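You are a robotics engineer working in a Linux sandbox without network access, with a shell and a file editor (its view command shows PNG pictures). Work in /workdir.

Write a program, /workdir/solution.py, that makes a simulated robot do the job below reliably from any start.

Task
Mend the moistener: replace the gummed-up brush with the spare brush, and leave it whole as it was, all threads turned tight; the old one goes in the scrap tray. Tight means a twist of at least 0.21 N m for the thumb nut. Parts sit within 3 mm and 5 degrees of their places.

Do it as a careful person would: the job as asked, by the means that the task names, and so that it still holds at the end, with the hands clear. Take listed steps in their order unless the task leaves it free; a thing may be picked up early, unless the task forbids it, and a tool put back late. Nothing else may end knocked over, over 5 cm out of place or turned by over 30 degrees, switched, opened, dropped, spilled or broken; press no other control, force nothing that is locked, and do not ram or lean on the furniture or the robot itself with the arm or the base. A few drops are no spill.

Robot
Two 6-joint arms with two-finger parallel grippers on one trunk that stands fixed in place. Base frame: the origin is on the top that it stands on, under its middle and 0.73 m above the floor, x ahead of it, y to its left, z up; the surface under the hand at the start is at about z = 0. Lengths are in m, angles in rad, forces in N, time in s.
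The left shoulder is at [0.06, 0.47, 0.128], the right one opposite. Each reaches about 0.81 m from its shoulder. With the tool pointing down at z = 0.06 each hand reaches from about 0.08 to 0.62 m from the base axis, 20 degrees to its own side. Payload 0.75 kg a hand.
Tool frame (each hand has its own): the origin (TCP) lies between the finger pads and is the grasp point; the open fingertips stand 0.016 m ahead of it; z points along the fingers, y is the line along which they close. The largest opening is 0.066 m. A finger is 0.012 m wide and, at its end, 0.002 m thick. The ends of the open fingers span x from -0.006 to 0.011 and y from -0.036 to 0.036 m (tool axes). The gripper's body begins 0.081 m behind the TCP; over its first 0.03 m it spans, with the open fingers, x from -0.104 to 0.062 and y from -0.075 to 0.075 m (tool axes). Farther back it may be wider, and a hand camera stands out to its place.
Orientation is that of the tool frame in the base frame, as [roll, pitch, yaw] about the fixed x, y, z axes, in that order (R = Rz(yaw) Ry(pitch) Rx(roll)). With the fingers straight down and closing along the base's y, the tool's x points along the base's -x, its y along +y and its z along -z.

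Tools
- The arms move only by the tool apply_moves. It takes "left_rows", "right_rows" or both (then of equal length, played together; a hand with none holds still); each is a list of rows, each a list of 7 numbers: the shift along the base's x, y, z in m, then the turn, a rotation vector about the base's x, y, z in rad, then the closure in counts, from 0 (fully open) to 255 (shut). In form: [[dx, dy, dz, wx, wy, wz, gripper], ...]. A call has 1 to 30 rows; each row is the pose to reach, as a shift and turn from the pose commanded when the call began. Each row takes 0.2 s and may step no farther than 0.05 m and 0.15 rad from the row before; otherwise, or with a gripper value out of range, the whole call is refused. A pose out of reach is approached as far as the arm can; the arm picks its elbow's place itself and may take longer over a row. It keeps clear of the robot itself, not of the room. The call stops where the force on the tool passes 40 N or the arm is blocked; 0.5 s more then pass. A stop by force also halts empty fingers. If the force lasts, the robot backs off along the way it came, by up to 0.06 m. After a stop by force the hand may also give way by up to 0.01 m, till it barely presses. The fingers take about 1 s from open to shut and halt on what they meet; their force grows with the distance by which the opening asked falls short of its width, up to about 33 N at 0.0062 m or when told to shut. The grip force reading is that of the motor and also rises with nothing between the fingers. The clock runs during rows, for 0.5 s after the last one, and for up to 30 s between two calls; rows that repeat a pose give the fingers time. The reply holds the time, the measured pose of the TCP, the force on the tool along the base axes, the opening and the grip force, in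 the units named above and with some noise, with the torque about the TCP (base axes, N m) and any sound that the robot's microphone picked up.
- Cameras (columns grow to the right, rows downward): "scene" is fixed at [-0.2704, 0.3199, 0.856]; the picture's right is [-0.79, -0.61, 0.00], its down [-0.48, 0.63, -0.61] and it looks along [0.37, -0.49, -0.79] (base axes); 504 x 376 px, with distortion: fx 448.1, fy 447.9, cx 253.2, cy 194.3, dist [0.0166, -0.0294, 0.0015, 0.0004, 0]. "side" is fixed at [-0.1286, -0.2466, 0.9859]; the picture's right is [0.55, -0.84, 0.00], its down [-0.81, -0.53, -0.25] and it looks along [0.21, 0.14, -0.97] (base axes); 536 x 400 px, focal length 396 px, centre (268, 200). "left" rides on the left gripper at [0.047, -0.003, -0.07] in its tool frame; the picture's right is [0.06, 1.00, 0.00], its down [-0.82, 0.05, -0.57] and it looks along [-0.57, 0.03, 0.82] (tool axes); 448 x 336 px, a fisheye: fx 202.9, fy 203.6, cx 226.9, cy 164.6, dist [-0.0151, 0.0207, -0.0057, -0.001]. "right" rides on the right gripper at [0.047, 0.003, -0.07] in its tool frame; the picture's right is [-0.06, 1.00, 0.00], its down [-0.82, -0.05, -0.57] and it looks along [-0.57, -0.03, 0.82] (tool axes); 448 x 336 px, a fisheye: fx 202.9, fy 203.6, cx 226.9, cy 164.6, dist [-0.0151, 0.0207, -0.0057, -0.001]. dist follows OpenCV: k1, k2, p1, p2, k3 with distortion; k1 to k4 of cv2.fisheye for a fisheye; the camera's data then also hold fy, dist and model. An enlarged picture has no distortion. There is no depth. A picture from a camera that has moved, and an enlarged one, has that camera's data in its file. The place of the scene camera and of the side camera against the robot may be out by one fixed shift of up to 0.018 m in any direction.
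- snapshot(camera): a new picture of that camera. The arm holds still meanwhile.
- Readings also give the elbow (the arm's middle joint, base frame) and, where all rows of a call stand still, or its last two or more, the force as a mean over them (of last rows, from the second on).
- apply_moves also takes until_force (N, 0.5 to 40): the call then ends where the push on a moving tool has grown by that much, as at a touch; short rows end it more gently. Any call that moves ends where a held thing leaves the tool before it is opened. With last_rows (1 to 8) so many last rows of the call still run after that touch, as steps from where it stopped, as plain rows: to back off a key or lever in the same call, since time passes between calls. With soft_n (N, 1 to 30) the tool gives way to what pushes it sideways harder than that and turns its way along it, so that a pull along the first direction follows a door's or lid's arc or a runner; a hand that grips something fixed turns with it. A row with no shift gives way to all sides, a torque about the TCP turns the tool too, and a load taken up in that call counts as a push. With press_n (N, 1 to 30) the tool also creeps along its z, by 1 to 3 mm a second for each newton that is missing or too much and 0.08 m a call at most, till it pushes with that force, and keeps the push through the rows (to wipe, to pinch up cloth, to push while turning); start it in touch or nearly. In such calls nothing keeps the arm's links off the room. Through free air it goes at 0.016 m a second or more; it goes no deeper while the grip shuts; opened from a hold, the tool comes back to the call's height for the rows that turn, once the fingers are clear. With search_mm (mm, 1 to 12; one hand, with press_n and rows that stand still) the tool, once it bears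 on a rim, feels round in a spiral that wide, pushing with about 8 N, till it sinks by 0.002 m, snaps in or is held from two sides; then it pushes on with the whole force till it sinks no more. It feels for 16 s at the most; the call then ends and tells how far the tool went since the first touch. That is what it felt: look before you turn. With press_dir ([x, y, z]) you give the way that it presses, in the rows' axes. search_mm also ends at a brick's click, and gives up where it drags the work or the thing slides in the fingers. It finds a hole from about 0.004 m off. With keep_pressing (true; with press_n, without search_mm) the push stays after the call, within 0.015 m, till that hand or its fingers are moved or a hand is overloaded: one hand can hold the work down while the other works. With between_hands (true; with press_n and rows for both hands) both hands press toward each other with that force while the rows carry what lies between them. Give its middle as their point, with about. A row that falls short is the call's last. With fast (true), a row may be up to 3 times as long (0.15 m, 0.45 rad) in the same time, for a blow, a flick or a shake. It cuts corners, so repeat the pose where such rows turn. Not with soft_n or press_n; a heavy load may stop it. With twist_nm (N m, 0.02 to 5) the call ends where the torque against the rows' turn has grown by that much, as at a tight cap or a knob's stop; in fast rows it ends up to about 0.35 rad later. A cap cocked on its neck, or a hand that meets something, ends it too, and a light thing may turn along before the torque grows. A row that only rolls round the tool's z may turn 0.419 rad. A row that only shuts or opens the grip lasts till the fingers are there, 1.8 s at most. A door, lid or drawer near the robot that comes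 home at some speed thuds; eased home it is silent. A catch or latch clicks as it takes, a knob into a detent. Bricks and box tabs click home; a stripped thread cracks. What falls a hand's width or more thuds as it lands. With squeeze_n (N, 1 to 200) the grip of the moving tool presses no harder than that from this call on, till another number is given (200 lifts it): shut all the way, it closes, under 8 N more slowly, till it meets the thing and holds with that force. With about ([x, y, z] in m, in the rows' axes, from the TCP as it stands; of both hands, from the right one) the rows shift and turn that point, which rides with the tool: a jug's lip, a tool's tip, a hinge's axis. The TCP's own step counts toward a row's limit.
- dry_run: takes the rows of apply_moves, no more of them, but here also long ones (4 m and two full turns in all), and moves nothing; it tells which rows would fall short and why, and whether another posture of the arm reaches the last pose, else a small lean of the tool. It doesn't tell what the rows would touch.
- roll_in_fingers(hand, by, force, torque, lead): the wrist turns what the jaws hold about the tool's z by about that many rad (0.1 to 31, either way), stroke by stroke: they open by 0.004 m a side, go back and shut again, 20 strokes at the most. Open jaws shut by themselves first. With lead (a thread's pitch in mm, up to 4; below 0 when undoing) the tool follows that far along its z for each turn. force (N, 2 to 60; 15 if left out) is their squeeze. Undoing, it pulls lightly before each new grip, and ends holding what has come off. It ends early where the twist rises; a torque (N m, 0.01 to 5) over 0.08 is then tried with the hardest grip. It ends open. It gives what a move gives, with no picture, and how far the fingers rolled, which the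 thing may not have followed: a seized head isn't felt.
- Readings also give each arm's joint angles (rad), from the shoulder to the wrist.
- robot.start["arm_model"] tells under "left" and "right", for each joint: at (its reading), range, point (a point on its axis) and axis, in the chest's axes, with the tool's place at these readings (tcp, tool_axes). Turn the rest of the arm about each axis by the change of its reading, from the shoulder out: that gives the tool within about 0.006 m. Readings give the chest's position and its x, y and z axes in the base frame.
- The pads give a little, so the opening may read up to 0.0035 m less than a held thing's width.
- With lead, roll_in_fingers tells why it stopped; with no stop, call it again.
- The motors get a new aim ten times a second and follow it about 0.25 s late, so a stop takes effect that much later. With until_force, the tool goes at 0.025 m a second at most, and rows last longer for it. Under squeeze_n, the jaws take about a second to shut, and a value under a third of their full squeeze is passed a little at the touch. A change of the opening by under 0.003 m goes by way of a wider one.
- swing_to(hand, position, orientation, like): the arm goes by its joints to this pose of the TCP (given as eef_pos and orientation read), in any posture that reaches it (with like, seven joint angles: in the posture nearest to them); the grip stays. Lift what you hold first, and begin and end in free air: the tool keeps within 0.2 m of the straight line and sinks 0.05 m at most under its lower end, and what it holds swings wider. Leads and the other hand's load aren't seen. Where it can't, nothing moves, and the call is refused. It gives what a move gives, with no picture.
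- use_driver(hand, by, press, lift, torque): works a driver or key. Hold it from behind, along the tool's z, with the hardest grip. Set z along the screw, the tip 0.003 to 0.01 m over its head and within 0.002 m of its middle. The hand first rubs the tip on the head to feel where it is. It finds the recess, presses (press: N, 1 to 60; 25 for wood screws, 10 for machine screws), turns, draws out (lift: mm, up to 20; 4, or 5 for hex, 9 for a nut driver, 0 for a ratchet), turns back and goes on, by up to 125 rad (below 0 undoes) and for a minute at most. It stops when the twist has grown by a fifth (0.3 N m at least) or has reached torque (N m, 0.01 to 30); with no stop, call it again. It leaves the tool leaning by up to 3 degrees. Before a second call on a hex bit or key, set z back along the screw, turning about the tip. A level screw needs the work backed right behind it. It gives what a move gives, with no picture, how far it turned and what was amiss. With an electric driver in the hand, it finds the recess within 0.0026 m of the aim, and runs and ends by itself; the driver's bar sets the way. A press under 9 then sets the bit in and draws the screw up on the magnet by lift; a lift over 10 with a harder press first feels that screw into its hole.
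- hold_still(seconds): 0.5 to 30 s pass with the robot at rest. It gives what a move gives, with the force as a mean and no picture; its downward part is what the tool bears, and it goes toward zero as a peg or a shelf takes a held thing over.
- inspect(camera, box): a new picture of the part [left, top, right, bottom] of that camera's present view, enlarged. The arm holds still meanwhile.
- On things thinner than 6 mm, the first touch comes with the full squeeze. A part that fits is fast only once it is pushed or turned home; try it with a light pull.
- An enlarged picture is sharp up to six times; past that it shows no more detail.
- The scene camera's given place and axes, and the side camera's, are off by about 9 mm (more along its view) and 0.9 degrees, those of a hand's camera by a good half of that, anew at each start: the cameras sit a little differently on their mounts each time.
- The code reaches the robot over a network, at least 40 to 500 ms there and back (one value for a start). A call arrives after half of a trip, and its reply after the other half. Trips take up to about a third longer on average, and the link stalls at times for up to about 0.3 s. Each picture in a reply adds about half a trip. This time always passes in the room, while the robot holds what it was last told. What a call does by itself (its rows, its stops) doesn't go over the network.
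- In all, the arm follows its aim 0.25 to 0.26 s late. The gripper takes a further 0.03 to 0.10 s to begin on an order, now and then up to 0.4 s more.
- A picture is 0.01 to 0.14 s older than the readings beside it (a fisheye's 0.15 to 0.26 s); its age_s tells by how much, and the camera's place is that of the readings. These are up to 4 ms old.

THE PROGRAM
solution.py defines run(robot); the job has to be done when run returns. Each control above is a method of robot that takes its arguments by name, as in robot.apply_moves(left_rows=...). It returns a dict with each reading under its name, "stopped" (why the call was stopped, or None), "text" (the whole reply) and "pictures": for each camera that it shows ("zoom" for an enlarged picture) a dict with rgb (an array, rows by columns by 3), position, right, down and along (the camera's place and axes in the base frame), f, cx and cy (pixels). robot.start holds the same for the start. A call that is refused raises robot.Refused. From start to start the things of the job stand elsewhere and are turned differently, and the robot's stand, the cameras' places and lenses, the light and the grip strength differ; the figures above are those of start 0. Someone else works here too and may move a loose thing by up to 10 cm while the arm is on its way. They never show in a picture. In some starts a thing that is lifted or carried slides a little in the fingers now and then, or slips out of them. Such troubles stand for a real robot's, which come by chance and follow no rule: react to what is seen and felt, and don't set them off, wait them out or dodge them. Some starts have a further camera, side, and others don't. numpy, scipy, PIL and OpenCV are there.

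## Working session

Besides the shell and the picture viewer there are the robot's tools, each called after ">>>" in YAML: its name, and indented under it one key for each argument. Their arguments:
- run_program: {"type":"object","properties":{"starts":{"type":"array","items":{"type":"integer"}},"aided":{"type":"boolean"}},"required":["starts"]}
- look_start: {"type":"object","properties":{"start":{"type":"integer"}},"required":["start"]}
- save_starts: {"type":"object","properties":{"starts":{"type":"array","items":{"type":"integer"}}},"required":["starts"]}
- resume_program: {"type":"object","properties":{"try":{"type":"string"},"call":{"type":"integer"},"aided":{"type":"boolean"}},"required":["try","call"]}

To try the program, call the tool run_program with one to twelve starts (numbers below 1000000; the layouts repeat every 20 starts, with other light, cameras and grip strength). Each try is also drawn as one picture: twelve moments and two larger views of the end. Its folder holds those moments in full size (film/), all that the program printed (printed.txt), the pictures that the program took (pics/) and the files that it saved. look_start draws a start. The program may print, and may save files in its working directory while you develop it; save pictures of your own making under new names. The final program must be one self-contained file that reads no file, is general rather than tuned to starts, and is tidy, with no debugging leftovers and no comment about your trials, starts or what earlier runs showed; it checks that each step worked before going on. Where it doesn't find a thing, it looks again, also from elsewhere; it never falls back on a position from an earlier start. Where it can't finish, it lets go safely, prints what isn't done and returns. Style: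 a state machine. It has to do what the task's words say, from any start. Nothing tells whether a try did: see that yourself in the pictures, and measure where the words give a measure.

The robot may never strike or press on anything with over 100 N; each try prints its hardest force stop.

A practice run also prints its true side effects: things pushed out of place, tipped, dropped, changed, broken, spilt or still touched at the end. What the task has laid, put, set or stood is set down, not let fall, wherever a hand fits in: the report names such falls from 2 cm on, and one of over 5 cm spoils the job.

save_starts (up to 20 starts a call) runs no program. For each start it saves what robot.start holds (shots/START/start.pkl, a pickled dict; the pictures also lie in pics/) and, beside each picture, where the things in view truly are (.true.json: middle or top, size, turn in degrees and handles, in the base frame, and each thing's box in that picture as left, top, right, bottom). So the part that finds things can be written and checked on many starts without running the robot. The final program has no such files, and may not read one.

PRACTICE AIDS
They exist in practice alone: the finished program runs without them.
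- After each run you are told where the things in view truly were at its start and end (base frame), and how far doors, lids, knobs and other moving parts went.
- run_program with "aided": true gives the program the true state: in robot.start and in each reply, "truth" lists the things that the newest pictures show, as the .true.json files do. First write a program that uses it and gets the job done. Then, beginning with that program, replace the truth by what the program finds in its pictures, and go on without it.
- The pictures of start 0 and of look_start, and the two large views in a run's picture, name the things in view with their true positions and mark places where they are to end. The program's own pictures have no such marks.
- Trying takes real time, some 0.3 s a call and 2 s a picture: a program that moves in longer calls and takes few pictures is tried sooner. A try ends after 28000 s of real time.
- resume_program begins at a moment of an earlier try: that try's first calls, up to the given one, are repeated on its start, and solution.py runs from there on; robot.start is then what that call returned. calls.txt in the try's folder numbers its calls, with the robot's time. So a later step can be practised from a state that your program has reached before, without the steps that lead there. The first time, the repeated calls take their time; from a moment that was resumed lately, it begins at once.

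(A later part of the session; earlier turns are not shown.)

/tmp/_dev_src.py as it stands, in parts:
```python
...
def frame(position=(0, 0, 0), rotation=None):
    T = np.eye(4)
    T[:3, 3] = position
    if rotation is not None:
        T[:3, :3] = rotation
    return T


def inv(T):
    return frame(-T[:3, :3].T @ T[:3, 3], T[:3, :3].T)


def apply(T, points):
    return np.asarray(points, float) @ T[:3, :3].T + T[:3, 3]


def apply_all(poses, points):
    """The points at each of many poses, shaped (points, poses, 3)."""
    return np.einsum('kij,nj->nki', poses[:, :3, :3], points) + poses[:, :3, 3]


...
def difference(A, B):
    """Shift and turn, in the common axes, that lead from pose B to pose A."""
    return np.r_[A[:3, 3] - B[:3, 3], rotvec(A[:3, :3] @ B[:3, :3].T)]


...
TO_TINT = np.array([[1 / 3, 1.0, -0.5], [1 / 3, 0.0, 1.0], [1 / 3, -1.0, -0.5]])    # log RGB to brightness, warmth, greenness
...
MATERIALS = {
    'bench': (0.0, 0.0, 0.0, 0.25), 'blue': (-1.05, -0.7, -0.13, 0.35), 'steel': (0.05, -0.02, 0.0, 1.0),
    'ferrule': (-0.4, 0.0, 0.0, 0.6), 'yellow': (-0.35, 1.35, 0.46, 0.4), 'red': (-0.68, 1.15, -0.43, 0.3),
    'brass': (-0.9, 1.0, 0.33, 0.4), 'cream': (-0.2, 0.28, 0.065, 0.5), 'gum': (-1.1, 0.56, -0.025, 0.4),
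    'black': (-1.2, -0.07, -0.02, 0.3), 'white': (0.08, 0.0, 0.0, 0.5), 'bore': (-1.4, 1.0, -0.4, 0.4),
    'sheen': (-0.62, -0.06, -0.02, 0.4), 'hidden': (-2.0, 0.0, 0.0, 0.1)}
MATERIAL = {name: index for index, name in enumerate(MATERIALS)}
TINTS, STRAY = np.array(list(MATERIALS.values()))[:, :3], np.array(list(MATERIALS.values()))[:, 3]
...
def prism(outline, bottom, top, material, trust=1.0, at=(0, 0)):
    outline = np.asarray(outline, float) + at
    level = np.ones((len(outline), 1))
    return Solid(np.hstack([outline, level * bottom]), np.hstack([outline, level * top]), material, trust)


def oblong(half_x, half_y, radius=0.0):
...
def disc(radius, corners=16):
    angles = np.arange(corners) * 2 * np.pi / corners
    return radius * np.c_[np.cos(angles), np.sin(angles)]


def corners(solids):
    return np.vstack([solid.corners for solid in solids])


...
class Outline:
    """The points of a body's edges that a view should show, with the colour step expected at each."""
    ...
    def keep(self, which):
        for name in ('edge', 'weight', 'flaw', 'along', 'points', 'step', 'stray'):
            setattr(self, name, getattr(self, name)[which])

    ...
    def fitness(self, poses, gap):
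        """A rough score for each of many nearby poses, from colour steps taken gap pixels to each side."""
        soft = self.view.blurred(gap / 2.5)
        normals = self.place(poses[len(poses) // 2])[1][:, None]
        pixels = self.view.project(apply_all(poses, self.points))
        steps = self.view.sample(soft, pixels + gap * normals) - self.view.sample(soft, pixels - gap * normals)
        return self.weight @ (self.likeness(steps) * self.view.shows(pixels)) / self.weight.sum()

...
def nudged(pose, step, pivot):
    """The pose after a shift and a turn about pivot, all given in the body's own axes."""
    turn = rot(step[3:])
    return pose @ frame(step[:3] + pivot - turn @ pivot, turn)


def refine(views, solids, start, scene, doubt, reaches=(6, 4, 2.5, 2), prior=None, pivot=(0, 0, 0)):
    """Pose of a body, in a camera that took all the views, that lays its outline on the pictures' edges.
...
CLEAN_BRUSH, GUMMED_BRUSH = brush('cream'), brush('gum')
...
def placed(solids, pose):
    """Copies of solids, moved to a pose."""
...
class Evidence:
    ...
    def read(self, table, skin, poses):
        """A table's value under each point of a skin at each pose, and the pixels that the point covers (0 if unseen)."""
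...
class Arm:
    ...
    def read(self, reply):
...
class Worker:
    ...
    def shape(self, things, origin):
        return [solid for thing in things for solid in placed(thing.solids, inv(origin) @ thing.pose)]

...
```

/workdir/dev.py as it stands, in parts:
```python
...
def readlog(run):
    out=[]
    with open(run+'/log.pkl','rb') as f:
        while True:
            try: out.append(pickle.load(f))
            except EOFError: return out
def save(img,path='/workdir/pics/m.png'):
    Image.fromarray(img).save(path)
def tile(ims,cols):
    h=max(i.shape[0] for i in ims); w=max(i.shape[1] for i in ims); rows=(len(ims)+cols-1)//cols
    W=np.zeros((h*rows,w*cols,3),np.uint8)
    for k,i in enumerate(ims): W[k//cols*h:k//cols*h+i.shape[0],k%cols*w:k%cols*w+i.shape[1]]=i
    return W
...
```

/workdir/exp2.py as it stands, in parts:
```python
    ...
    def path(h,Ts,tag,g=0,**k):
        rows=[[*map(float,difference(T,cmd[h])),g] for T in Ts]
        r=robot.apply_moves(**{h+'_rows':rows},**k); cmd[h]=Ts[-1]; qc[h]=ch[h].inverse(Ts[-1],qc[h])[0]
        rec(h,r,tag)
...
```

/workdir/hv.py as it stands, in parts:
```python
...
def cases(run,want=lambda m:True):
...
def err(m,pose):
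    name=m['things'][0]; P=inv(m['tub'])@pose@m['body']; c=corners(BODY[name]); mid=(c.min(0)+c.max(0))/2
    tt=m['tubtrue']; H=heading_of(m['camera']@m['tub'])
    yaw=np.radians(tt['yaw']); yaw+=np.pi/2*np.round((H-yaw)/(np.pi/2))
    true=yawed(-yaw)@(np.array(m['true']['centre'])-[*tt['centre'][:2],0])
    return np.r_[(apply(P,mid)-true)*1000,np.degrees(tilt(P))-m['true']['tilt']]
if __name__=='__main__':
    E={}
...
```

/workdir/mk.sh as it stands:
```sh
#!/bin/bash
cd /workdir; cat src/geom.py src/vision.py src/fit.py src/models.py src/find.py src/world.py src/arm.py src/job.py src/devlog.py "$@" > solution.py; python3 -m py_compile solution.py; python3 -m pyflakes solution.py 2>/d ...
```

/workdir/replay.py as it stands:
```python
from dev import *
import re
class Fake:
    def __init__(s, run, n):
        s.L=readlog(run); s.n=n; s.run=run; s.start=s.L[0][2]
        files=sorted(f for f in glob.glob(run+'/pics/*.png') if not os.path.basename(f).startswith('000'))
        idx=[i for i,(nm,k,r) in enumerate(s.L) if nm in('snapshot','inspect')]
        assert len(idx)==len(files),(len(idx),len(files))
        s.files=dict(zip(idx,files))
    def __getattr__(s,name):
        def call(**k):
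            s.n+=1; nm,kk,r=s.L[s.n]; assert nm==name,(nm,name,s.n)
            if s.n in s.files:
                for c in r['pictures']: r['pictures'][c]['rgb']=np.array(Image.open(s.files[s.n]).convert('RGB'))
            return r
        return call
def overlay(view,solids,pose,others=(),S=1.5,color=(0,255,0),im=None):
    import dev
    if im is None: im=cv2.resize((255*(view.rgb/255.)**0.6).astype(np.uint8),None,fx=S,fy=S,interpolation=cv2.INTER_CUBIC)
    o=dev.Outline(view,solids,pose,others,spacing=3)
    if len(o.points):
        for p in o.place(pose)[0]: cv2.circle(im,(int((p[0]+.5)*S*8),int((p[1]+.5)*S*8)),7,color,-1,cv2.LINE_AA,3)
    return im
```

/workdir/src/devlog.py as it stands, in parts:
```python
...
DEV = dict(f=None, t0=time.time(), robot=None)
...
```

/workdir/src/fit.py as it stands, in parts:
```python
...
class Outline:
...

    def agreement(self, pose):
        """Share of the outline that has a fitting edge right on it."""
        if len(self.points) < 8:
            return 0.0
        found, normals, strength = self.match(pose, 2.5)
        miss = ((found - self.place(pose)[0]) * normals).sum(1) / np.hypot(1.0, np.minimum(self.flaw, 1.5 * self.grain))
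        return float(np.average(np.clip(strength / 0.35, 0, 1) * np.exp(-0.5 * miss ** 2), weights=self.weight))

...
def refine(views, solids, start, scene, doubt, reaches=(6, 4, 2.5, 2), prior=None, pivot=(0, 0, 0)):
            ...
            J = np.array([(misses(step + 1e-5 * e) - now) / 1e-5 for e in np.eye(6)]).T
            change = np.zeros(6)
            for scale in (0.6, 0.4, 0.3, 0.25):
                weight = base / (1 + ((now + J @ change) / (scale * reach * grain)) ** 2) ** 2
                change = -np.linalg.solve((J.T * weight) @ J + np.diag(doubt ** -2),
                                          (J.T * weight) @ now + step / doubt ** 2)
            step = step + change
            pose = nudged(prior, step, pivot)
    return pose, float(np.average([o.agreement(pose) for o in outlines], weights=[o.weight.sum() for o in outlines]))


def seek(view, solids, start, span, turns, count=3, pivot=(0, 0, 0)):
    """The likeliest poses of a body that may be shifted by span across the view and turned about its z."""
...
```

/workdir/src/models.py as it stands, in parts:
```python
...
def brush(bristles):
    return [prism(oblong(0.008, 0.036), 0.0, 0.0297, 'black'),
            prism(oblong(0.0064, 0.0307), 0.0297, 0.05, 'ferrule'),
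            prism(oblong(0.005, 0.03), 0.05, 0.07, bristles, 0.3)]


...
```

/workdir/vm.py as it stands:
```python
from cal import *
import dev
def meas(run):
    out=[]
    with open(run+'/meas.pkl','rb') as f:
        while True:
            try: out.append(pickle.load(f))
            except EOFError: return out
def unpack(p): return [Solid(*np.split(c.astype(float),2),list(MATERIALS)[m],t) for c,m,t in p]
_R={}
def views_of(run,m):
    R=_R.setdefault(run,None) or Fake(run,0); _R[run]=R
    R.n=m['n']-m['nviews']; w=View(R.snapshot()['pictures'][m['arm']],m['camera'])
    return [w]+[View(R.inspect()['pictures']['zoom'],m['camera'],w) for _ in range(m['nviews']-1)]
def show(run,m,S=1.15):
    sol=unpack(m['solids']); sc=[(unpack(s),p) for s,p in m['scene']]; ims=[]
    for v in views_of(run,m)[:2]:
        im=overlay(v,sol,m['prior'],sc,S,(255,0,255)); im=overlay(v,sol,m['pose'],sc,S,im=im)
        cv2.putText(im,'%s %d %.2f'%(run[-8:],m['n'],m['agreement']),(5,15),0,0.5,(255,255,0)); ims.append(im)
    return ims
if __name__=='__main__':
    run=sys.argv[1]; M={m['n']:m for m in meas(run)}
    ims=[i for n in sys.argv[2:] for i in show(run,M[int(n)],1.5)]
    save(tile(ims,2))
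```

View /workdir/pics/m.png

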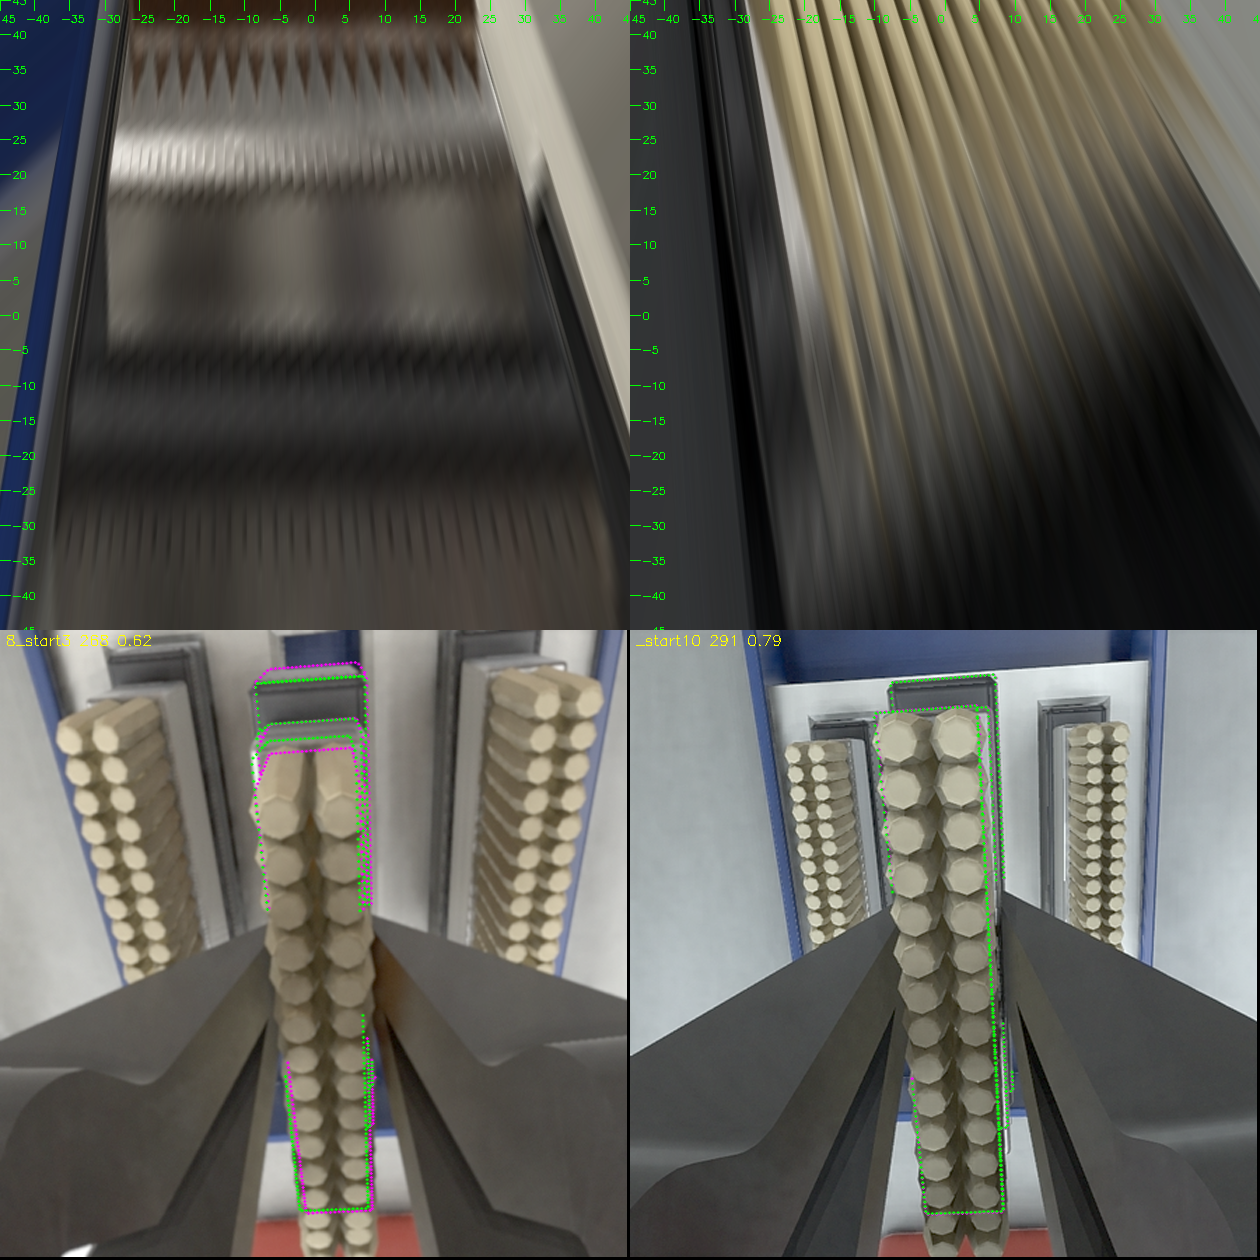

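```bash
cd /workdir && cat > sl.py <<'E'
from cal import *
for run in sorted(sum((glob.glob(p) for p in sys.argv[1:]),[])):
    L=readlog(run); out=[]; last={}
    for i,(nm,k,r) in enumerate(L):
        if nm!='apply_moves': continue
        arm='left' if 'left_rows' in k else 'right'
        H=frame(r[arm+'_eef_pos'],Rotation.from_euler('xyz',r[arm+'_orientation']).as_matrix())
        if k[arm+'_rows'][-1][6]<255: last={}; continue
        for t in r.get('truth') or []:
            if t['name'] in('spare brush','gummed-up brush','keeper plate','thumb nut'):
                p=apply(inv(H),t['centre'])
                if np.linalg.norm(p)<(0.075 if 'plate' in t['name'] else 0.04) and t['foot_top_z'][0]>0.012:
                    if t['name'] in last and i-last[t['name']][0]<5:
                        d=(p-last[t['name']][1])*1000; moved_=np.linalg.norm(H[:3,3]-last[t['name']][2])
                        if np.linalg.norm(d)>3+40*moved_ : out.append((i,t['name'][:5],d.round().astype(int).tolist(),int(moved_*1000),t['tilt']-last[t['name']][3]))
                    last[t['name']]=(i,p,H[:3,3],t['tilt'])
    print(run[5:],out[:6])
E
python3 sl.py 'runs/01[678]_*' 'runs/020_*' | cut -c1-260
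```

```text
016_start0 [(69, 'thumb', [7, -1, 0], 0, 0), (75, 'thumb', [7, -2, 0], 1, 0), (81, 'thumb', [7, -2, 0], 0, 0), (86, 'thumb', [7, -1, 0], 1, 0), (92, 'thumb', [7, -1, 0], 1, 0), (97, 'thumb', [7, -1, 0], 0, 0)]
016_start15 []
016_start4 [(66, 'thumb', [-6, -3, -1], 0, 0), (72, 'thumb', [-5, -3, 0], 0, 0), (78, 'thumb', [-6, -3, -1], 0, 0), (84, 'thumb', [-6, -3, -1], 0, 0), (90, 'thumb', [-6, -3, 0], 0, 0), (96, 'thumb', [-6, -3, -1], 1, 0)]
017_start1 [(72, 'keepe', [-41, -60, 0], 1, 0), (72, 'thumb', [2, 4, -1], 1, 0), (79, 'keepe', [-40, -60, 1], 1, 0), (79, 'thumb', [2, 4, 0], 1, 0), (84, 'thumb', [2, 4, 1], 2, 0), (91, 'thumb', [2, 4, 0], 2, 0)]
017_start14 [(70, 'thumb', [4, -3, -1], 1, 0), (76, 'thumb', [4, -3, 0], 1, 0), (82, 'thumb', [4, -4, 0], 2, 0), (87, 'thumb', [4, -3, 0], 2, 0), (92, 'thumb', [4, -4, 0], 1, 0), (98, 'thumb', [4, -3, 0], 1, 0)]
017_start15 [(79, 'thumb', [-11, -3, 0], 1, 0), (84, 'thumb', [-11, -2, 1], 1, 0), (91, 'thumb', [-11, -3, 0], 1, 0), (99, 'thumb', [-11, -2, 1], 2, 0), (107, 'thumb', [-11, -3, 0], 1, 0), (112, 'thumb', [-11, -3, 0], 1, 0)]
017_start2 [(66, 'thumb', [1, -6, -1], 1, 0), (74, 'thumb', [1, -6, -1], 2, 0), (81, 'thumb', [1, -6, 0], 1, 0), (87, 'thumb', [1, -6, 0], 1, 0), (93, 'thumb', [1, -6, -1], 1, 0), (99, 'thumb', [1, -6, 0], 1, 0)]
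017_start6 [(69, 'thumb', [-7, -8, 0], 1, 0), (75, 'thumb', [-7, -7, 0], 1, 0), (83, 'thumb', [-7, -8, 0], 1, 0), (89, 'thumb', [-7, -8, -1], 0, 0), (96, 'thumb', [-7, -8, -1], 0, 0), (102, 'thumb', [-7, -8, -1], 1, 0)]
017_start7 [(67, 'thumb', [-4, -2, 0], 0, 0), (73, 'thumb', [-5, -2, 0], 1, 0), (80, 'thumb', [-4, -2, 0], 1, 0), (86, 'thumb', [-4, -2, 0], 2, 0), (92, 'thumb', [-4, -2, 0], 1, 0), (98, 'thumb', [-4, -2, 0], 1, 0)]
018_start10 [(70, 'thumb', [-4, 1, 0], 1, 0), (76, 'thumb', [-4, 1, 0], 1, 0), (82, 'thumb', [-5, 1, -1], 0, 0), (90, 'thumb', [-5, 1, 0], 1, 0), (95, 'thumb', [-4, 1, 0], 0, 0), (102, 'thumb', [-5, 1, 0], 1, 0)]
018_start11 [(433, 'keepe', [-1, 0, -4], 4, 0), (458, 'thumb', [0, -3, 2], 0, 0), (479, 'keepe', [33, 67, -1], 1, 0), (496, 'keepe', [-114, 58, -1], 0, 0), (496, 'thumb', [4, -1, 0], 0, 0)]
018_start12 [(70, 'thumb', [3, 3, 0], 0, 0), (76, 'thumb', [3, 3, 0], 2, 0), (83, 'thumb', [3, 3, 0], 1, 0), (91, 'thumb', [3, 3, 0], 1, 0), (97, 'thumb', [3, 3, 0], 1, 0), (103, 'thumb', [2, 3, 0], 1, 0)]
018_start13 [(67, 'thumb', [-3, -2, 0], 0, 0), (73, 'thumb', [-3, -2, 0], 1, 0), (78, 'thumb', [-3, -2, 0], 0, 0), (83, 'thumb', [-3, -3, 0], 1, 0), (91, 'thumb', [-3, -2, -1], 0, 0), (99, 'thumb', [-3, -2, 0], 2, 0)]
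018_start16 [(68, 'thumb', [-3, -4, -1], 1, 0), (75, 'thumb', [-3, -4, 0], 0, 0), (80, 'thumb', [-3, -3, 0], 1, 0), (85, 'thumb', [-3, -3, -1], 2, 0), (91, 'thumb', [-3, -4, 0], 1, 0), (96, 'thumb', [-3, -4, 0], 2, 0)]
018_start17 [(68, 'thumb', [5, 1, -1], 1, 0), (74, 'thumb', [5, 1, 0], 1, 0), (79, 'thumb', [5, 1, -1], 1, 0), (83, 'thumb', [5, 1, 0], 1, 0), (88, 'thumb', [5, 1, 0], 1, 0), (95, 'thumb', [5, 1, -1], 1, 0)]
018_start18 [(71, 'thumb', [-6, -6, 1], 1, 0), (77, 'thumb', [-6, -6, 0], 1, 0), (83, 'thumb', [-6, -6, 0], 1, 0), (91, 'thumb', [-6, -6, 0], 2, 0), (97, 'thumb', [-6, -6, -1], 1, 0), (102, 'thumb', [-5, -6, 0], 1, 0)]
018_start19 [(72, 'thumb', [-1, -3, 0], 1, 0), (78, 'thumb', [-1, -3, -1], 1, 0), (83, 'thumb', [-1, -3, 0], 1, 0), (88, 'thumb', [-1, -3, 0], 1, 0), (94, 'thumb', [-1, -3, 0], 0, 0), (100, 'thumb', [-1, -3, 0], 1, 0)]
018_start3 []
018_start5 [(67, 'thumb', [-7, 1, -1], 0, 0), (75, 'thumb', [-7, 1, -1], 0, 0), (80, 'thumb', [-7, 1, 0], 1, 0), (86, 'thumb', [-7, 1, 0], 0, 0), (92, 'thumb', [-7, 1, -1], 0, 0), (97, 'thumb', [-8, 1, 0], 0, 0)]
018_start8 [(66, 'thumb', [-4, -3, -1], 0, 0), (72, 'thumb', [-4, -3, 0], 1, 0), (77, 'thumb', [-4, -3, 0], 0, 0), (83, 'thumb', [-4, -3, 0], 1, 0), (88, 'thumb', [-4, -4, 0], 0, 0), (94, 'thumb', [-4, -4, 1], 1, 0)]
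018_start9 []
020_start0 [(70, 'thumb', [7, -2, -1], 1, 0), (75, 'thumb', [7, -2, 0], 1, 0), (80, 'thumb', [7, -1, -1], 1, 0), (85, 'thumb', [7, -1, 0], 1, 0), (90, 'thumb', [7, -2, 0], 0, 0), (95, 'thumb', [7, -1, 0], 1, 0)]
020_start1 [(73, 'keepe', [-40, -60, 0], 1, 0), (73, 'thumb', [2, 4, -1], 1, 0), (81, 'thumb', [2, 4, -1], 1, 0), (87, 'thumb', [1, 4, -1], 2, 0), (95, 'thumb', [1, 4, 0], 3, 0), (103, 'thumb', [2, 4, -1], 1, 0)]
020_start10 [(68, 'thumb', [-5, 1, 0], 1, 0), (73, 'thumb', [-4, 1, 0], 1, 0), (81, 'thumb', [-5, 1, 0], 2, 0), (85, 'thumb', [-5, 1, 0], 1, 0), (93, 'thumb', [-5, 1, 0], 1, 0), (99, 'thumb', [-5, 1, 0], 1, 0)]
020_start11 [(423, 'keepe', [0, 0, -5], 5, 0), (447, 'thumb', [-1, -3, 0], 0, 0), (487, 'thumb', [6, -3, -1], 1, 0)]
020_start2 [(67, 'thumb', [1, -6, 0], 1, 0), (72, 'thumb', [1, -6, 0], 1, 0), (77, 'thumb', [1, -6, 0], 1, 0), (83, 'thumb', [1, -6, 0], 1, 0), (88, 'thumb', [1, -6, 0], 1, 0), (94, 'thumb', [1, -6, 0], 1, 0)]
020_start3 [(561, 'thumb', [-12, -1, 2], 10, 0)]
020_start4 [(72, 'thumb', [-6, -3, 0], 1, 0), (78, 'thumb', [-5, -3, -1], 0, 0), (84, 'thumb', [-6, -3, 0], 1, 0), (92, 'thumb', [-6, -3, -1], 1, 0), (97, 'thumb', [-5, -3, -1], 0, 0), (105, 'thumb', [-5, -3, 0], 1, 0)]
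020_start5 [(69, 'thumb', [-8, 1, 0], 1, 0), (76, 'thumb', [-8, 1, 0], 0, 0), (82, 'thumb', [-8, 1, 0], 1, 0), (88, 'thumb', [-8, 1, 0], 1, 0), (93, 'thumb', [-8, 1, 1], 1, 0), (101, 'thumb', [-8, 1, 0], 1, 0)]
020_start6 [(69, 'thumb', [-7, -7, 0], 1, 0), (74, 'thumb', [-7, -7, -1], 2, 0), (79, 'thumb', [-7, -8, 0], 1, 0), (84, 'thumb', [-7, -7, -1], 1, 0), (89, 'thumb', [-7, -8, 0], 0, 0), (95, 'thumb', [-7, -7, 0], 1, 0)]
020_start7 [(70, 'thumb', [-4, -2, 0], 1, 0), (75, 'thumb', [-5, -2, 0], 0, 0), (81, 'thumb', [-5, -2, 0], 1, 0), (87, 'thumb', [-4, -2, 0], 0, 0), (91, 'thumb', [-4, -2, 0], 1, 0), (95, 'thumb', [-4, -2, 0], 1, 0)]
020_start8 [(67, 'thumb', [-4, -3, -1], 0, 0), (75, 'thumb', [-4, -4, 0], 1, 0), (81, 'thumb', [-4, -3, 0], 0, 0), (88, 'thumb', [-4, -4, 0], 1, 0), (94, 'thumb', [-4, -4, 0], 0, 0), (98, 'thumb', [-4, -3, 0], 1, 0)]
020_start9 [(539, 'thumb', [-5, 0, 0], 1, 0)]
```

```bash
cd /workdir && python3 - <<'E'
s=open('sl.py').read()
s=s.replace("moved_=np.linalg.norm(H[:3,3]-last[t['name']][2])","moved_=np.linalg.norm(H[:3,3]-last[t['name']][2][:3,3]); turned=np.linalg.norm(difference(H,last[t['name']][2])[3:])")
s=s.replace("if np.linalg.norm(d)>3+40*moved_ :","if np.linalg.norm(d)>2.5+15*moved_+8*turned and turned<3 and not(turned>0.3 and moved_<0.012):")
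s=s.replace("(i,p,H[:3,3],t['tilt'])","(i,p,H,t['tilt'])").replace("print(run[5:],out[:6])","out and print(run[5:],out[:6])")
open('sl.py','w').write(s)
E
python3 sl.py 'runs/01[678]_*' 'runs/020_*' | cut -c1-260
```

```text
017_start1 [(207, 'gumme', [2, 1, 6], 208, 0), (459, 'keepe', [1, 0, -5], 4, 0)]
017_start15 [(131, 'thumb', [-8, 14, 0], 32, 1), (262, 'spare', [-13, 12, 1], 78, 3), (263, 'spare', [-11, -10, 0], 82, 0)]
017_start2 [(161, 'keepe', [-2, 1, 5], 143, 2), (194, 'gumme', [1, -1, 3], 11, -1), (195, 'gumme', [-1, 1, 4], 64, 1), (248, 'spare', [-7, 1, 3], 240, 0)]
017_start6 [(124, 'thumb', [3, 15, 0], 46, -1), (125, 'thumb', [10, 2, 0], 45, -1), (205, 'gumme', [-3, -1, 7], 224, 1)]
018_start11 [(433, 'keepe', [-1, 0, -4], 4, 0)]
018_start12 [(333, 'keepe', [-2, -8, -1], 313, 0)]
018_start17 [(472, 'keepe', [-1, 1, -7], 6, 0)]
018_start5 [(155, 'keepe', [3, -10, -4], 285, 0), (326, 'keepe', [-3, 10, 3], 287, 1)]
020_start0 [(136, 'thumb', [-27, -7, -2], 21, 0)]
020_start11 [(323, 'keepe', [0, 0, 7], 140, 1), (423, 'keepe', [0, 0, -5], 5, 0)]
020_start5 [(161, 'keepe', [3, -13, -4], 353, 0), (263, 'gumme', [7, -11, -13], 69, -58), (388, 'spare', [1, 2, 2], 9, -1), (389, 'spare', [-3, -2, -7], 7, 2), (390, 'spare', [2, 1, 4], 6, -2), (392, 'spare', [1, 1, 3], 6, -1)]
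020_start6 [(114, 'thumb', [3, 15, 0], 71, -1), (115, 'thumb', [10, 1, 0], 37, -1), (240, 'spare', [0, 0, 5], 3, 0), (377, 'keepe', [-1, 0, 3], 7, -5), (378, 'keepe', [0, 1, 3], 5, -3), (397, 'keepe', [-1, 1, 3], 7, -5)]
```

```bash
cd /workdir && cat > hb.py <<'E'
# offline test of the in-hand fit of the spare brush
from hv import *
import dev
def load(name,held=True,cache={}):
    f=f'/tmp/cases_{name[:3]}{held}.pkl'
    if not os.path.exists(f):
        out=[]
        for run in sorted(glob.glob('runs/01[678]_*')+glob.glob('runs/02*')):
            try: cs=list(cases(run,lambda m:m['state']=='seat' and m['held']==held and m['things'][0]==name))
            except Exception as e: continue
            for m in cs:
                if np.linalg.norm(np.subtract(m['true']['centre'],m['tubtrue']['centre'])[:2])<0.085:
                    vs=views_of(run,m); m['pics']=[dict(rgb=v.rgb,focal=v.focal,centre=v.centre,fisheye=v.fisheye,dist=v.dist,pose=v.pose,bench=v.bench,width=v.width,height=v.height) for v in vs]; out.append(m)
        pickle.dump(out,open(f,'wb'))
    return pickle.load(open(f,'rb'))
def mkviews(m):
    out=[]
    for p in m['pics']:
        v=object.__new__(View); v.__dict__.update(p); v.log=np.log(v.rgb.astype(np.float32)+16); out.append(v)
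    return out
def truthful(m):
    e=err(m,m['pose'])[:3]/1000
    return frame(-m['tub'][:3,:3]@e)@m['pose']
def material(name,t):
    MATERIALS[name]=t; MATERIAL.setdefault(name,len(MATERIAL))
    dev.TINTS,dev.STRAY=np.array(list(MATERIALS.values()))[:,:3],np.array(list(MATERIALS.values()))[:,3]; dev.TONES=dev.TINTS@np.linalg.inv(TO_TINT)
material('tip',(0.1,0.28,0.065,0.1)); material('shade',(-1.0,0.4,0.065,0.1))
def base(): return [prism(oblong(0.008,0.036),0,0.0297,'black'),prism(oblong(0.0064,0.0307),0.0297,0.05,'ferrule')]
TUFTS=[(x,0.00395*k) for x in(-0.0026,0.0026) for k in range(-7,8)]
MODELS={'old':CLEAN_BRUSH,
 'box':base()+[prism(oblong(0.0047,0.0295),0.05,0.0712,'cream',0.5)],
 'tips':base()+[prism(oblong(0.0047,0.0295),0.05,0.0705,'cream',0.4)]+[prism(disc(0.0016,8),0.0717,0.072,'tip',0.6,at) for at in TUFTS],
 'tufts':base()+[prism(oblong(0.0027,0.0277),0.05,0.066,'shade',0.0)]+[prism(disc(0.0021,8),0.05,0.0705,'cream',0.6,at) for at in TUFTS]}
if __name__=='__main__':
    C=load('spare brush'); C=[m for m in C if '020_start6' not in m['run']][::2]; print(len(C))
    for name in sys.argv[1:]:
        E=[];A=[];t=time.time()
        for m in C:
            sol=placed(MODELS[name],m['body']); sc=[(unpack(s),p) for s,p in m['scene']]; st=truthful(m)
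            pose,a=refine(mkviews(m),sol,st,sc,[0.004,0.001,0.005,0.012,0.05,0.015],(4,3,2)); E.append(err(m,pose)); A.append(a)
        E=np.array(E); med=np.median(E,0); print(name,'median',med.round(1),'p50',np.percentile(abs(E-med),50,axis=0).round(1),'p90',np.percentile(abs(E-med),90,axis=0).round(1),'agr',np.percentile(A,[5,25,50,75]).round(2),'%.2fs'%((time.time()-t)/len(C)))
E
python3 hb.py old box tips tufts
```

```text
66
old median [-0.1  0.2 -2.   0.2] p50 [0.3 0.4 1.5 0.9] p90 [0.9 1.  2.9 2.4] agr [0.35 0.58 0.68 0.75] 0.12s
box median [-0.1  0.2 -0.6  0.2] p50 [0.3 0.3 0.6 0.9] p90 [0.8 0.9 2.8 2.4] agr [0.32 0.58 0.67 0.72] 0.13s
tips median [-0.2  0.3 -0.5  0.2] p50 [0.4 0.3 0.6 0.6] p90 [0.8 1.2 1.4 1.2] agr [0.33 0.64 0.72 0.76] 0.24s
tufts median [-0.1  0.   0.3 -0.1] p50 [0.3 0.3 0.7 0.7] p90 [0.9 0.9 1.7 2.5] agr [0.33 0.56 0.61 0.66] 0.46s
```

```bash
cd /workdir && cat > hb2.py <<'E'
from hb import *
def scatter(view,solids,start,scene,stray,count=5,N=4001,gap=3.0):
    outline=Outline(view,solids,start,scene)
    if len(outline.points)<8: return []
    steps=np.random.default_rng(0).uniform(-1,1,(N,6))*stray; steps[N//2]=0
    poses=np.tile(np.eye(4),(N,1,1)); poses[:,:3,3]=steps[:,:3]; poses[:,:3,:3]=Rotation.from_rotvec(steps[:,3:]).as_matrix(); poses=start@poses
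    outline.keep(np.arange(len(outline.points))%(1+len(outline.points)//250)==0)
    score=outline.fitness(poses,gap); ends=apply_all(poses,corners(solids)[::3]); found=[]
    for _ in range(count):
        b=score.argmax(); found.append(poses[b]); score[np.linalg.norm(ends-ends[:,b:b+1],axis=-1).max(0)<0.003]=-1
    return found
def fit(views,sol,prior,sc,doubt,stray,count=5,pen=0.02,N=4001):
    starts=[prior]+scatter(views[0],sol,prior,sc,stray,count,N)
    merit=lambda f:f[1]-pen*np.linalg.norm(difference(inv(prior)@f[0],np.eye(4))/doubt)
    rough=[refine(views[:1],sol,s,sc,doubt,(5,3)) for s in starts]
    fine=[refine(views,sol,f[0],sc,doubt,(4,3,2),s) for f,s in zip(rough,starts)]
    return sorted(fine,key=lambda f:-merit(f))
if __name__=='__main__':
    name=sys.argv[1]; body={'spare':'spare brush','plate':'keeper plate','nut':'thumb nut'}[sys.argv[2]]
    C=load(body); C=C[::int(sys.argv[3])]; print(len(C)); rng=np.random.default_rng(1)
    E=[];A=[];t=time.time(); doubt=np.array([0.003,0.001,0.004,0.012,0.04,0.015]); bad=[]
    for m in C:
        if '020_start6' in m['run'] and m['n']>700: continue
        sol=placed(MODELS[name] if name in MODELS else BODY[body],m['body']); sc=[(unpack(s),p) for s,p in m['scene']]; st=truthful(m)
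        st=nudged(st,rng.uniform(-1,1,6)*[0.006,0,0.007,0,0.06,0],np.zeros(3))
        F=fit(mkviews(m),sol,st,sc,doubt,np.array([0.01,0,0.011,0,0.14,0]))
        e=err(m,F[0][0]); E.append(e); A.append(F[0][1])
        if abs(e[:3]).max()>3: bad.append((m['run'][5:],m['n'],[(round(a,2),err(m,p).round().astype(int).tolist()) for p,a in F[:3]]))
    E=np.array(E); med=np.median(E,0); print(name,'median',med.round(1),'p50',np.percentile(abs(E-med),50,axis=0).round(1),'p90',np.percentile(abs(E-med),90,axis=0).round(1),'agr',np.percentile(A,[5,25,50,75]).round(2),'%.2fs'%((time.time()-t)/len(C)))
    print(len(bad)); [print(b) for b in bad[:12]]
E
(python3 hb2.py tips spare 2 > /tmp/a.txt &  python3 hb2.py box spare 2 >/tmp/b.txt; wait); cat /tmp/a.txt; head -3 /tmp/b.txt
```

```text
68
tips median [-0.2  0.4 -0.9  0.2] p50 [0.3 0.6 0.6 0.5] p90 [1.  4.5 2.5 1.2] agr [0.44 0.69 0.73 0.76] 1.97s
14
('017_start2', 278, [(0.73, [0, 5, -3, 0]), (0.69, [0, 2, -1, 1]), (0.65, [0, -2, -3, -1])])
('018_start18', 277, [(0.7, [0, 6, 1, 0]), (0.7, [0, 2, 1, 0]), (0.69, [0, -1, 2, 2])])
('018_start9', 259, [(0.68, [-1, -3, -3, 0]), (0.66, [-1, -7, 0, 2]), (0.69, [-1, 0, -5, 3])])
('020_start2', 283, [(0.72, [1, 6, 2, 2]), (0.72, [1, 1, 0, 0]), (0.71, [1, -2, 2, 2])])
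('020_start5', 379, [(0.48, [-1, -8, -8, -2]), (0.45, [-2, -5, -8, -4]), (0.45, [-2, -6, -9, 0])])
('020_start5', 401, [(0.44, [0, -2, 4, -1]), (0.4, [0, 5, 3, 0]), (0.39, [-1, 6, 6, -1])])
('020_start5', 421, [(0.71, [0, 4, -1, 0]), (0.66, [0, 1, -1, 0]), (0.56, [0, 9, -4, 2])])
('020_start5', 448, [(0.43, [0, -7, -3, 0]), (0.37, [0, 4, -4, 2]), (0.41, [0, -5, -4, 2])])
('020_start5', 462, [(0.39, [-1, -4, -3, 0]), (0.37, [0, 9, -14, 4]), (0.37, [0, 8, -12, 9])])
('020_start5', 476, [(0.7, [3, 5, 8, -1]), (0.6, [2, 5, 10, 3]), (0.4, [1, 2, -12, -1])])
('020_start5', 523, [(0.42, [0, -5, -2, 0]), (0.42, [-1, -8, 0, 2]), (0.38, [-1, -6, 1, 3])])
('020_start5', 545, [(0.45, [-1, -2, -8, -1]), (0.49, [0, 1, -9, 7]), (0.43, [0, -3, -4, 0])])
68
box median [-0.2  0.4 -2.1  1. ] p50 [0.3 0.6 1.6 1.5] p90 [1.3 5.3 4.  3.9] agr [0.49 0.65 0.7  0.74] 0.97s
34
```

```bash
cd /workdir && cat > hb3.py <<'E'
from hb2 import *
C=load('spare brush'); ims=[]
for run,n in [('017_start2',278),('020_start2',283),('020_start5',421)]:
    m=[m for m in C if m['run'].endswith(run) and m['n']==n][0]
    sol=placed(MODELS['tips'],m['body']); sc=[(unpack(s),p) for s,p in m['scene']]; V=mkviews(m)
    F=fit(V,sol,truthful(m),sc,np.array([0.003,0.001,0.004,0.012,0.04,0.015]),np.array([0.01,0,0.011,0,0.14,0]),pen=0)
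    print([(round(a,2),err(m,p).round().astype(int).tolist()) for p,a in F])
    good=min(F,key=lambda f:abs(err(m,f[0])).max()); 
    for p in (max([f for f in F if f is not good],key=lambda f:f[1])[0],good[0]):
        im=overlay(V[1],sol,p,sc,1.6); w=im.shape[1]; ims.append(im[:,w//2-120:w//2+120])
save(tile(ims,6))
E
python3 hb3.py
```

```text
[(0.73, [0, 5, -3, 0]), (0.73, [0, 5, -3, 0]), (0.71, [0, 5, -1, 2]), (0.71, [0, 5, -1, 2]), (0.71, [0, 5, -1, 2]), (0.69, [0, 3, -4, -1])]
[(0.73, [1, 5, 0, 0]), (0.73, [1, 0, 1, 1]), (0.72, [1, 2, 0, 0]), (0.62, [1, -6, 4, 4]), (0.59, [1, -2, 4, 5]), (0.51, [0, 0, 7, 4])]
[(0.71, [0, 4, -1, 0]), (0.71, [0, 4, -1, 0]), (0.71, [0, 4, -1, 0]), (0.66, [0, 1, -1, 0]), (0.64, [0, -1, 0, 0]), (0.61, [0, 3, -3, 2])]
```

View /workdir/pics/m.png

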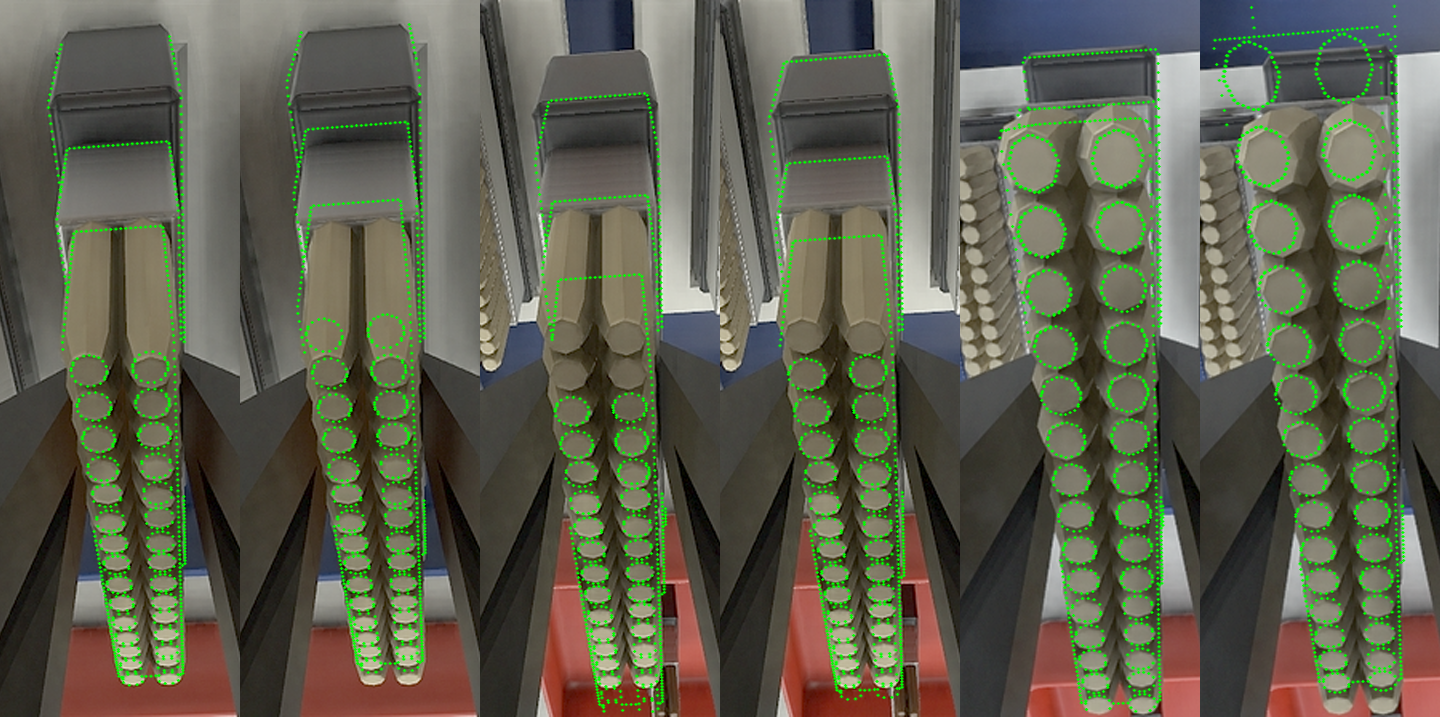

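```bash
cd /workdir && grep -h "saw\|inserted" runs/017_start2/trace.txt | awk '$1>235 && $1<295' | cut -c1-110; grep -h "saw\|inserted" runs/020_start5/trace.txt | awk '$1>345 && $1<425' | cut -c1-110; python3 - <<'E'
from vm import *
ims=[]
for run,n in (('runs/017_start2',276),('runs/020_start5',419)):
    M=[m for m in meas(run) if m['things'][0]=='moistener' and m['n']<=n]; ims+=show(run,M[-1],1.4)
save(tile(ims,2))
E
```

```text
247 saw spare brush 0.765 [-0.5  0.   2.3] [ 6.  -3.6 -4.5]
251 saw moistener 0.798 [ 0.222 -0.583  0.464] [11.   2.   0.5]
253 saw spare brush 0.689 [-0.5 -0.2  1.6] [ 1.9 10.4 -1. ]
266 saw moistener 0.625 [0.4 1.4 0.4] [-0.2 -0.4  3.2]
268 saw spare brush 0.704 [-0.3  0.3  1.2] [1.7 3.2 1.3]
278 saw spare brush 0.744 [ 0.167  0.002 -0.86 ] [ 2.6 13.8  0.1]
278 inserted [  0.7   3.   17.3   7.  -13.6   4.5]
284 saw moistener 0.819 [-0.265  0.489 -0.136] [-6.   0.1 -1.1]
286 saw spare brush 0.717 [ 0.211  0.083 -0.409] [-1.2 13.1  2.3]
347 saw moistener 0.841 [ 2.6  1.1 -0.6] [ 0.1 -2.4  4.7]
349 saw spare brush 0.747 [-0.111  0.018  0.659] [ -1.9 -23.7  -1.7]
363 saw moistener 0.839 [-0.5 -2.6  2.7] [-0.8  1.2 -1.3]
365 saw spare brush 0.694 [-0.9  0.2  3.9] [-1.6 -6.3  2. ]
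379 saw spare brush 0.718 [ 1.6 -0.1  1.5] [-3.5  3.2  2.9]
379 inserted [-1.9  0.8  9.8  7.7  7.9 -0.9]
383 saw moistener 0.654 [3.6 2.8 0.8] [-2.2 -3.1  8.8]
385 saw spare brush 0.684 [-0.6 -0.2 -1.5] [-1.7 -9.8  0.9]
399 saw moistener 0.544 [-0.1 -2.9 -0.3] [ 2.9  1.9 -8.1]
401 saw spare brush 0.568 [-0.1  0.6 -1.4] [-3.4  0.3  2.9]
415 saw spare brush 0.569 [-1.7 -0.4  0.3] [ 3.4  5.2 -1.3]
415 inserted [  1.8   6.9  14.3  19.5 -11.3   8. ]
419 saw moistener 0.687 [-1.   3.4  0.6] [ 0.  -0.7  5.2]
421 saw spare brush 0.738 [-0.041 -0.166 -0.27 ] [ 0.8 -0.   2.9]
```

View /workdir/pics/m.png

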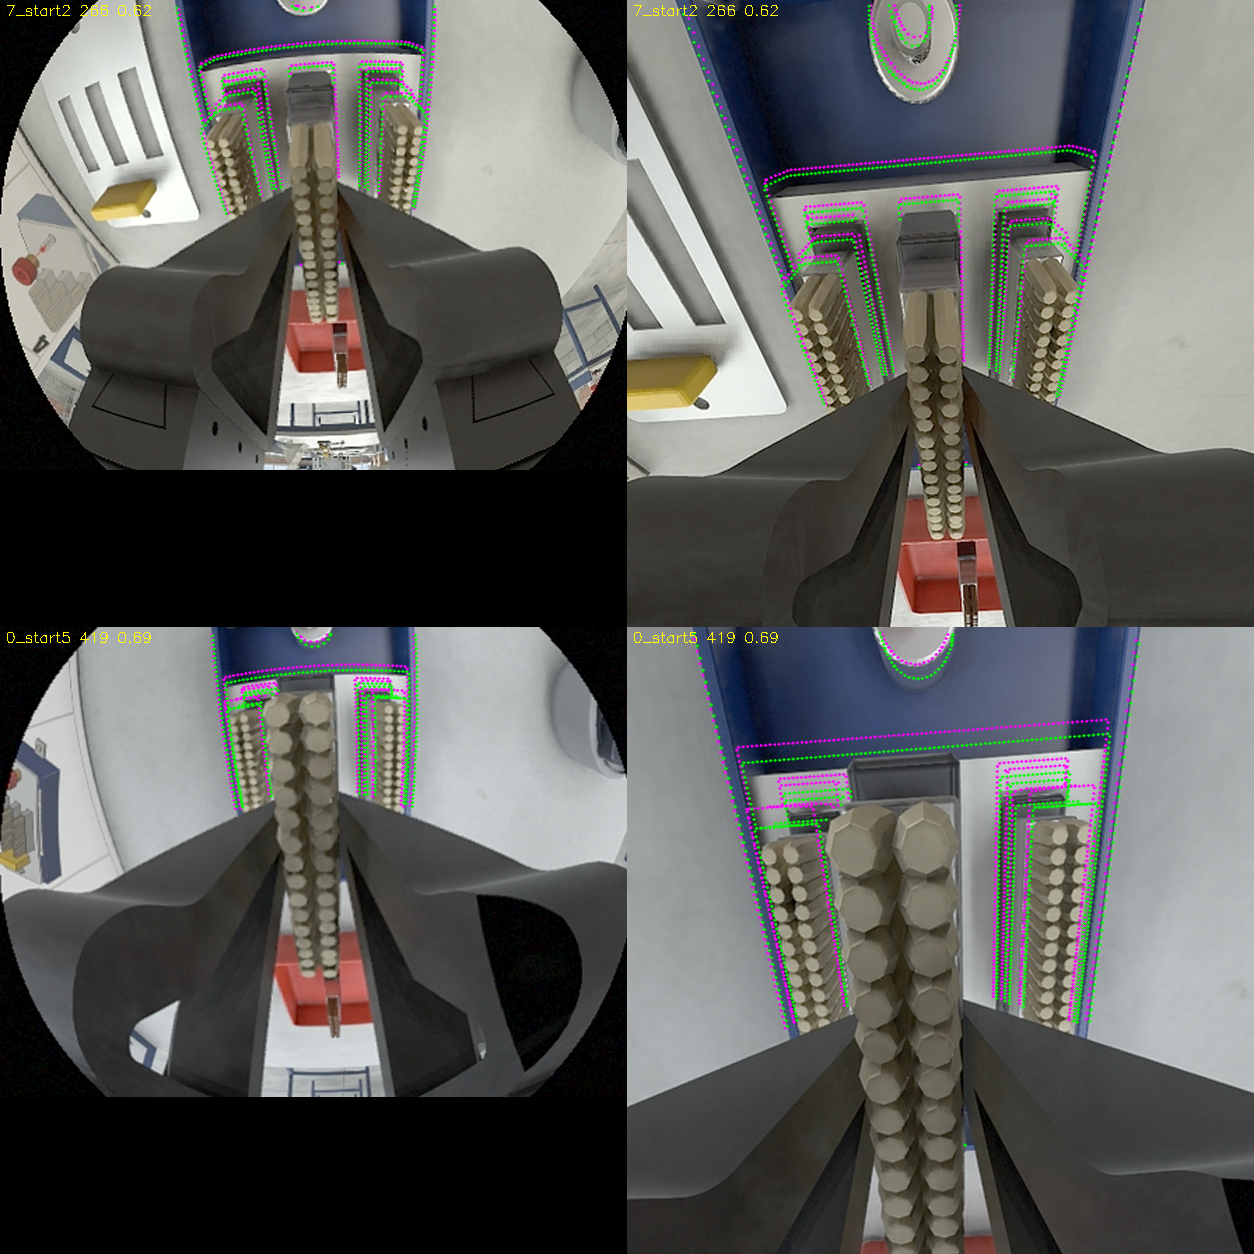

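```bash
cd /workdir && cp -r src src_020 && python3 - <<'E'
s=open('src/fit.py').read()
s=s.replace('''    def agreement(self, pose):
        """Share of the outline that has a fitting edge right on it."""
        if len(self.points) < 8:
            return 0.0
        found''','''    def agreement(self, pose):
        """For each point, how surely a fitting edge lies right on it: 0 to 1."""
        found''')
s=s.replace("return float(np.average(np.clip(strength / 0.35, 0, 1) * np.exp(-0.5 * miss ** 2), weights=self.weight))","return np.clip(strength / 0.35, 0, 1) * np.exp(-0.5 * miss ** 2)")
s=s.replace('''    return pose, float(np.average([o.agreement(pose) for o in outlines], weights=[o.weight.sum() for o in outlines]))
''','''    weight = np.concatenate([outline.weight for outline in outlines])
    leverage = weight * ((J @ np.linalg.inv((J.T * weight) @ J + np.diag(100 * doubt ** -2))) * J).sum(1)
    global LAST  # DEV
    a = np.concatenate([outline.agreement(pose) for outline in outlines]); LAST = np.average(a, weights=weight), np.average(a, weights=leverage)  # DEV
    return pose, float(np.concatenate([outline.agreement(pose) for outline in outlines]) @ (weight / weight.sum() + leverage / leverage.sum()) / 2)
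''')
open('src/fit.py','w').write(s)
s=open('src/models.py').read()
s=s.replace("prism(oblong(0.005, 0.03), 0.05, 0.07, bristles, 0.3)]","prism(oblong(0.0047, 0.0295), 0.05, 0.0708, bristles, 0.4)]")
open('src/models.py','w').write(s)
E
grep -n "agreement(" src/*.py | grep -v draft
cat > tb.py <<'E'
# offline test of moistener fits while a part is held
from hb import *
def tubcases(runs,state='seat'):
    for run in runs:
        try: M=meas(run)
        except Exception: continue
        for m in M:
            if m['things'][0]=='moistener' and m['state']==state and m['span']==0: m['run']=run; yield m
def remodel(sol):
    out=[]
    for s in sol:
        c=s.corners
        if s.material in(MATERIAL['cream'],MATERIAL['gum']) and len(c)==8:
            a=prism(oblong(0.005,0.03),0.05,0.07,'cream').corners
            R=Rotation.align_vectors(c-c.mean(0),a-a.mean(0))[0].as_matrix(); out+=placed([brush(list(MATERIALS)[s.material])[2]],frame(c.mean(0)-R@a.mean(0),R))
        else: out.append(s)
    return out
if __name__=='__main__':
    runs=sorted(glob.glob('runs/01[678]_*')+glob.glob('runs/020_*'))[int(sys.argv[1])::2]; out=[]
    for m in tubcases(runs):
        if '020_start6' in m['run'] and m['n']>400: continue
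        V=views_of(m['run'],m); sol=remodel(unpack(m['solids'])); sc=[(unpack(s),p) for s,p in m['scene']]; prior=m['prior']; doubt=m['doubt']
        starts=[(prior,(5,3))]+[(s,(5,3)) for s in seek(V[0],sol,prior,0.012,(0,),4)]
        F=[]
        for s,r in starts:
            p,_=refine(V[:1],sol,s,sc,doubt,r); p,a=refine(V,sol,p,sc,doubt,(4,3,2),s); F.append((dev.LAST,difference(inv(m['pose'])@p,np.eye(4))*1000,difference(inv(prior)@p,np.eye(4))*1000))
        out.append((m['run'],m['n'],m['agreement'],F))
    pickle.dump(out,open(f'/tmp/tb{sys.argv[1]}.pkl','wb'))
E
time (python3 tb.py 0 & python3 tb.py 1; wait)
```

```text
src/fit.py:178:    def agreement(self, pose):
src/fit.py:235:    a = np.concatenate([outline.agreement(pose) for outline in outlines]); LAST = np.average(a, weights=weight), np.average(a, weights=leverage)  # DEV
src/fit.py:236:    return pose, float(np.concatenate([outline.agreement(pose) for outline in outlines]) @ (weight / weight.sum() + leverage / leverage.sum()) / 2)
real	3m56.762s
user	6m55.885s
sys	0m1.395s
```

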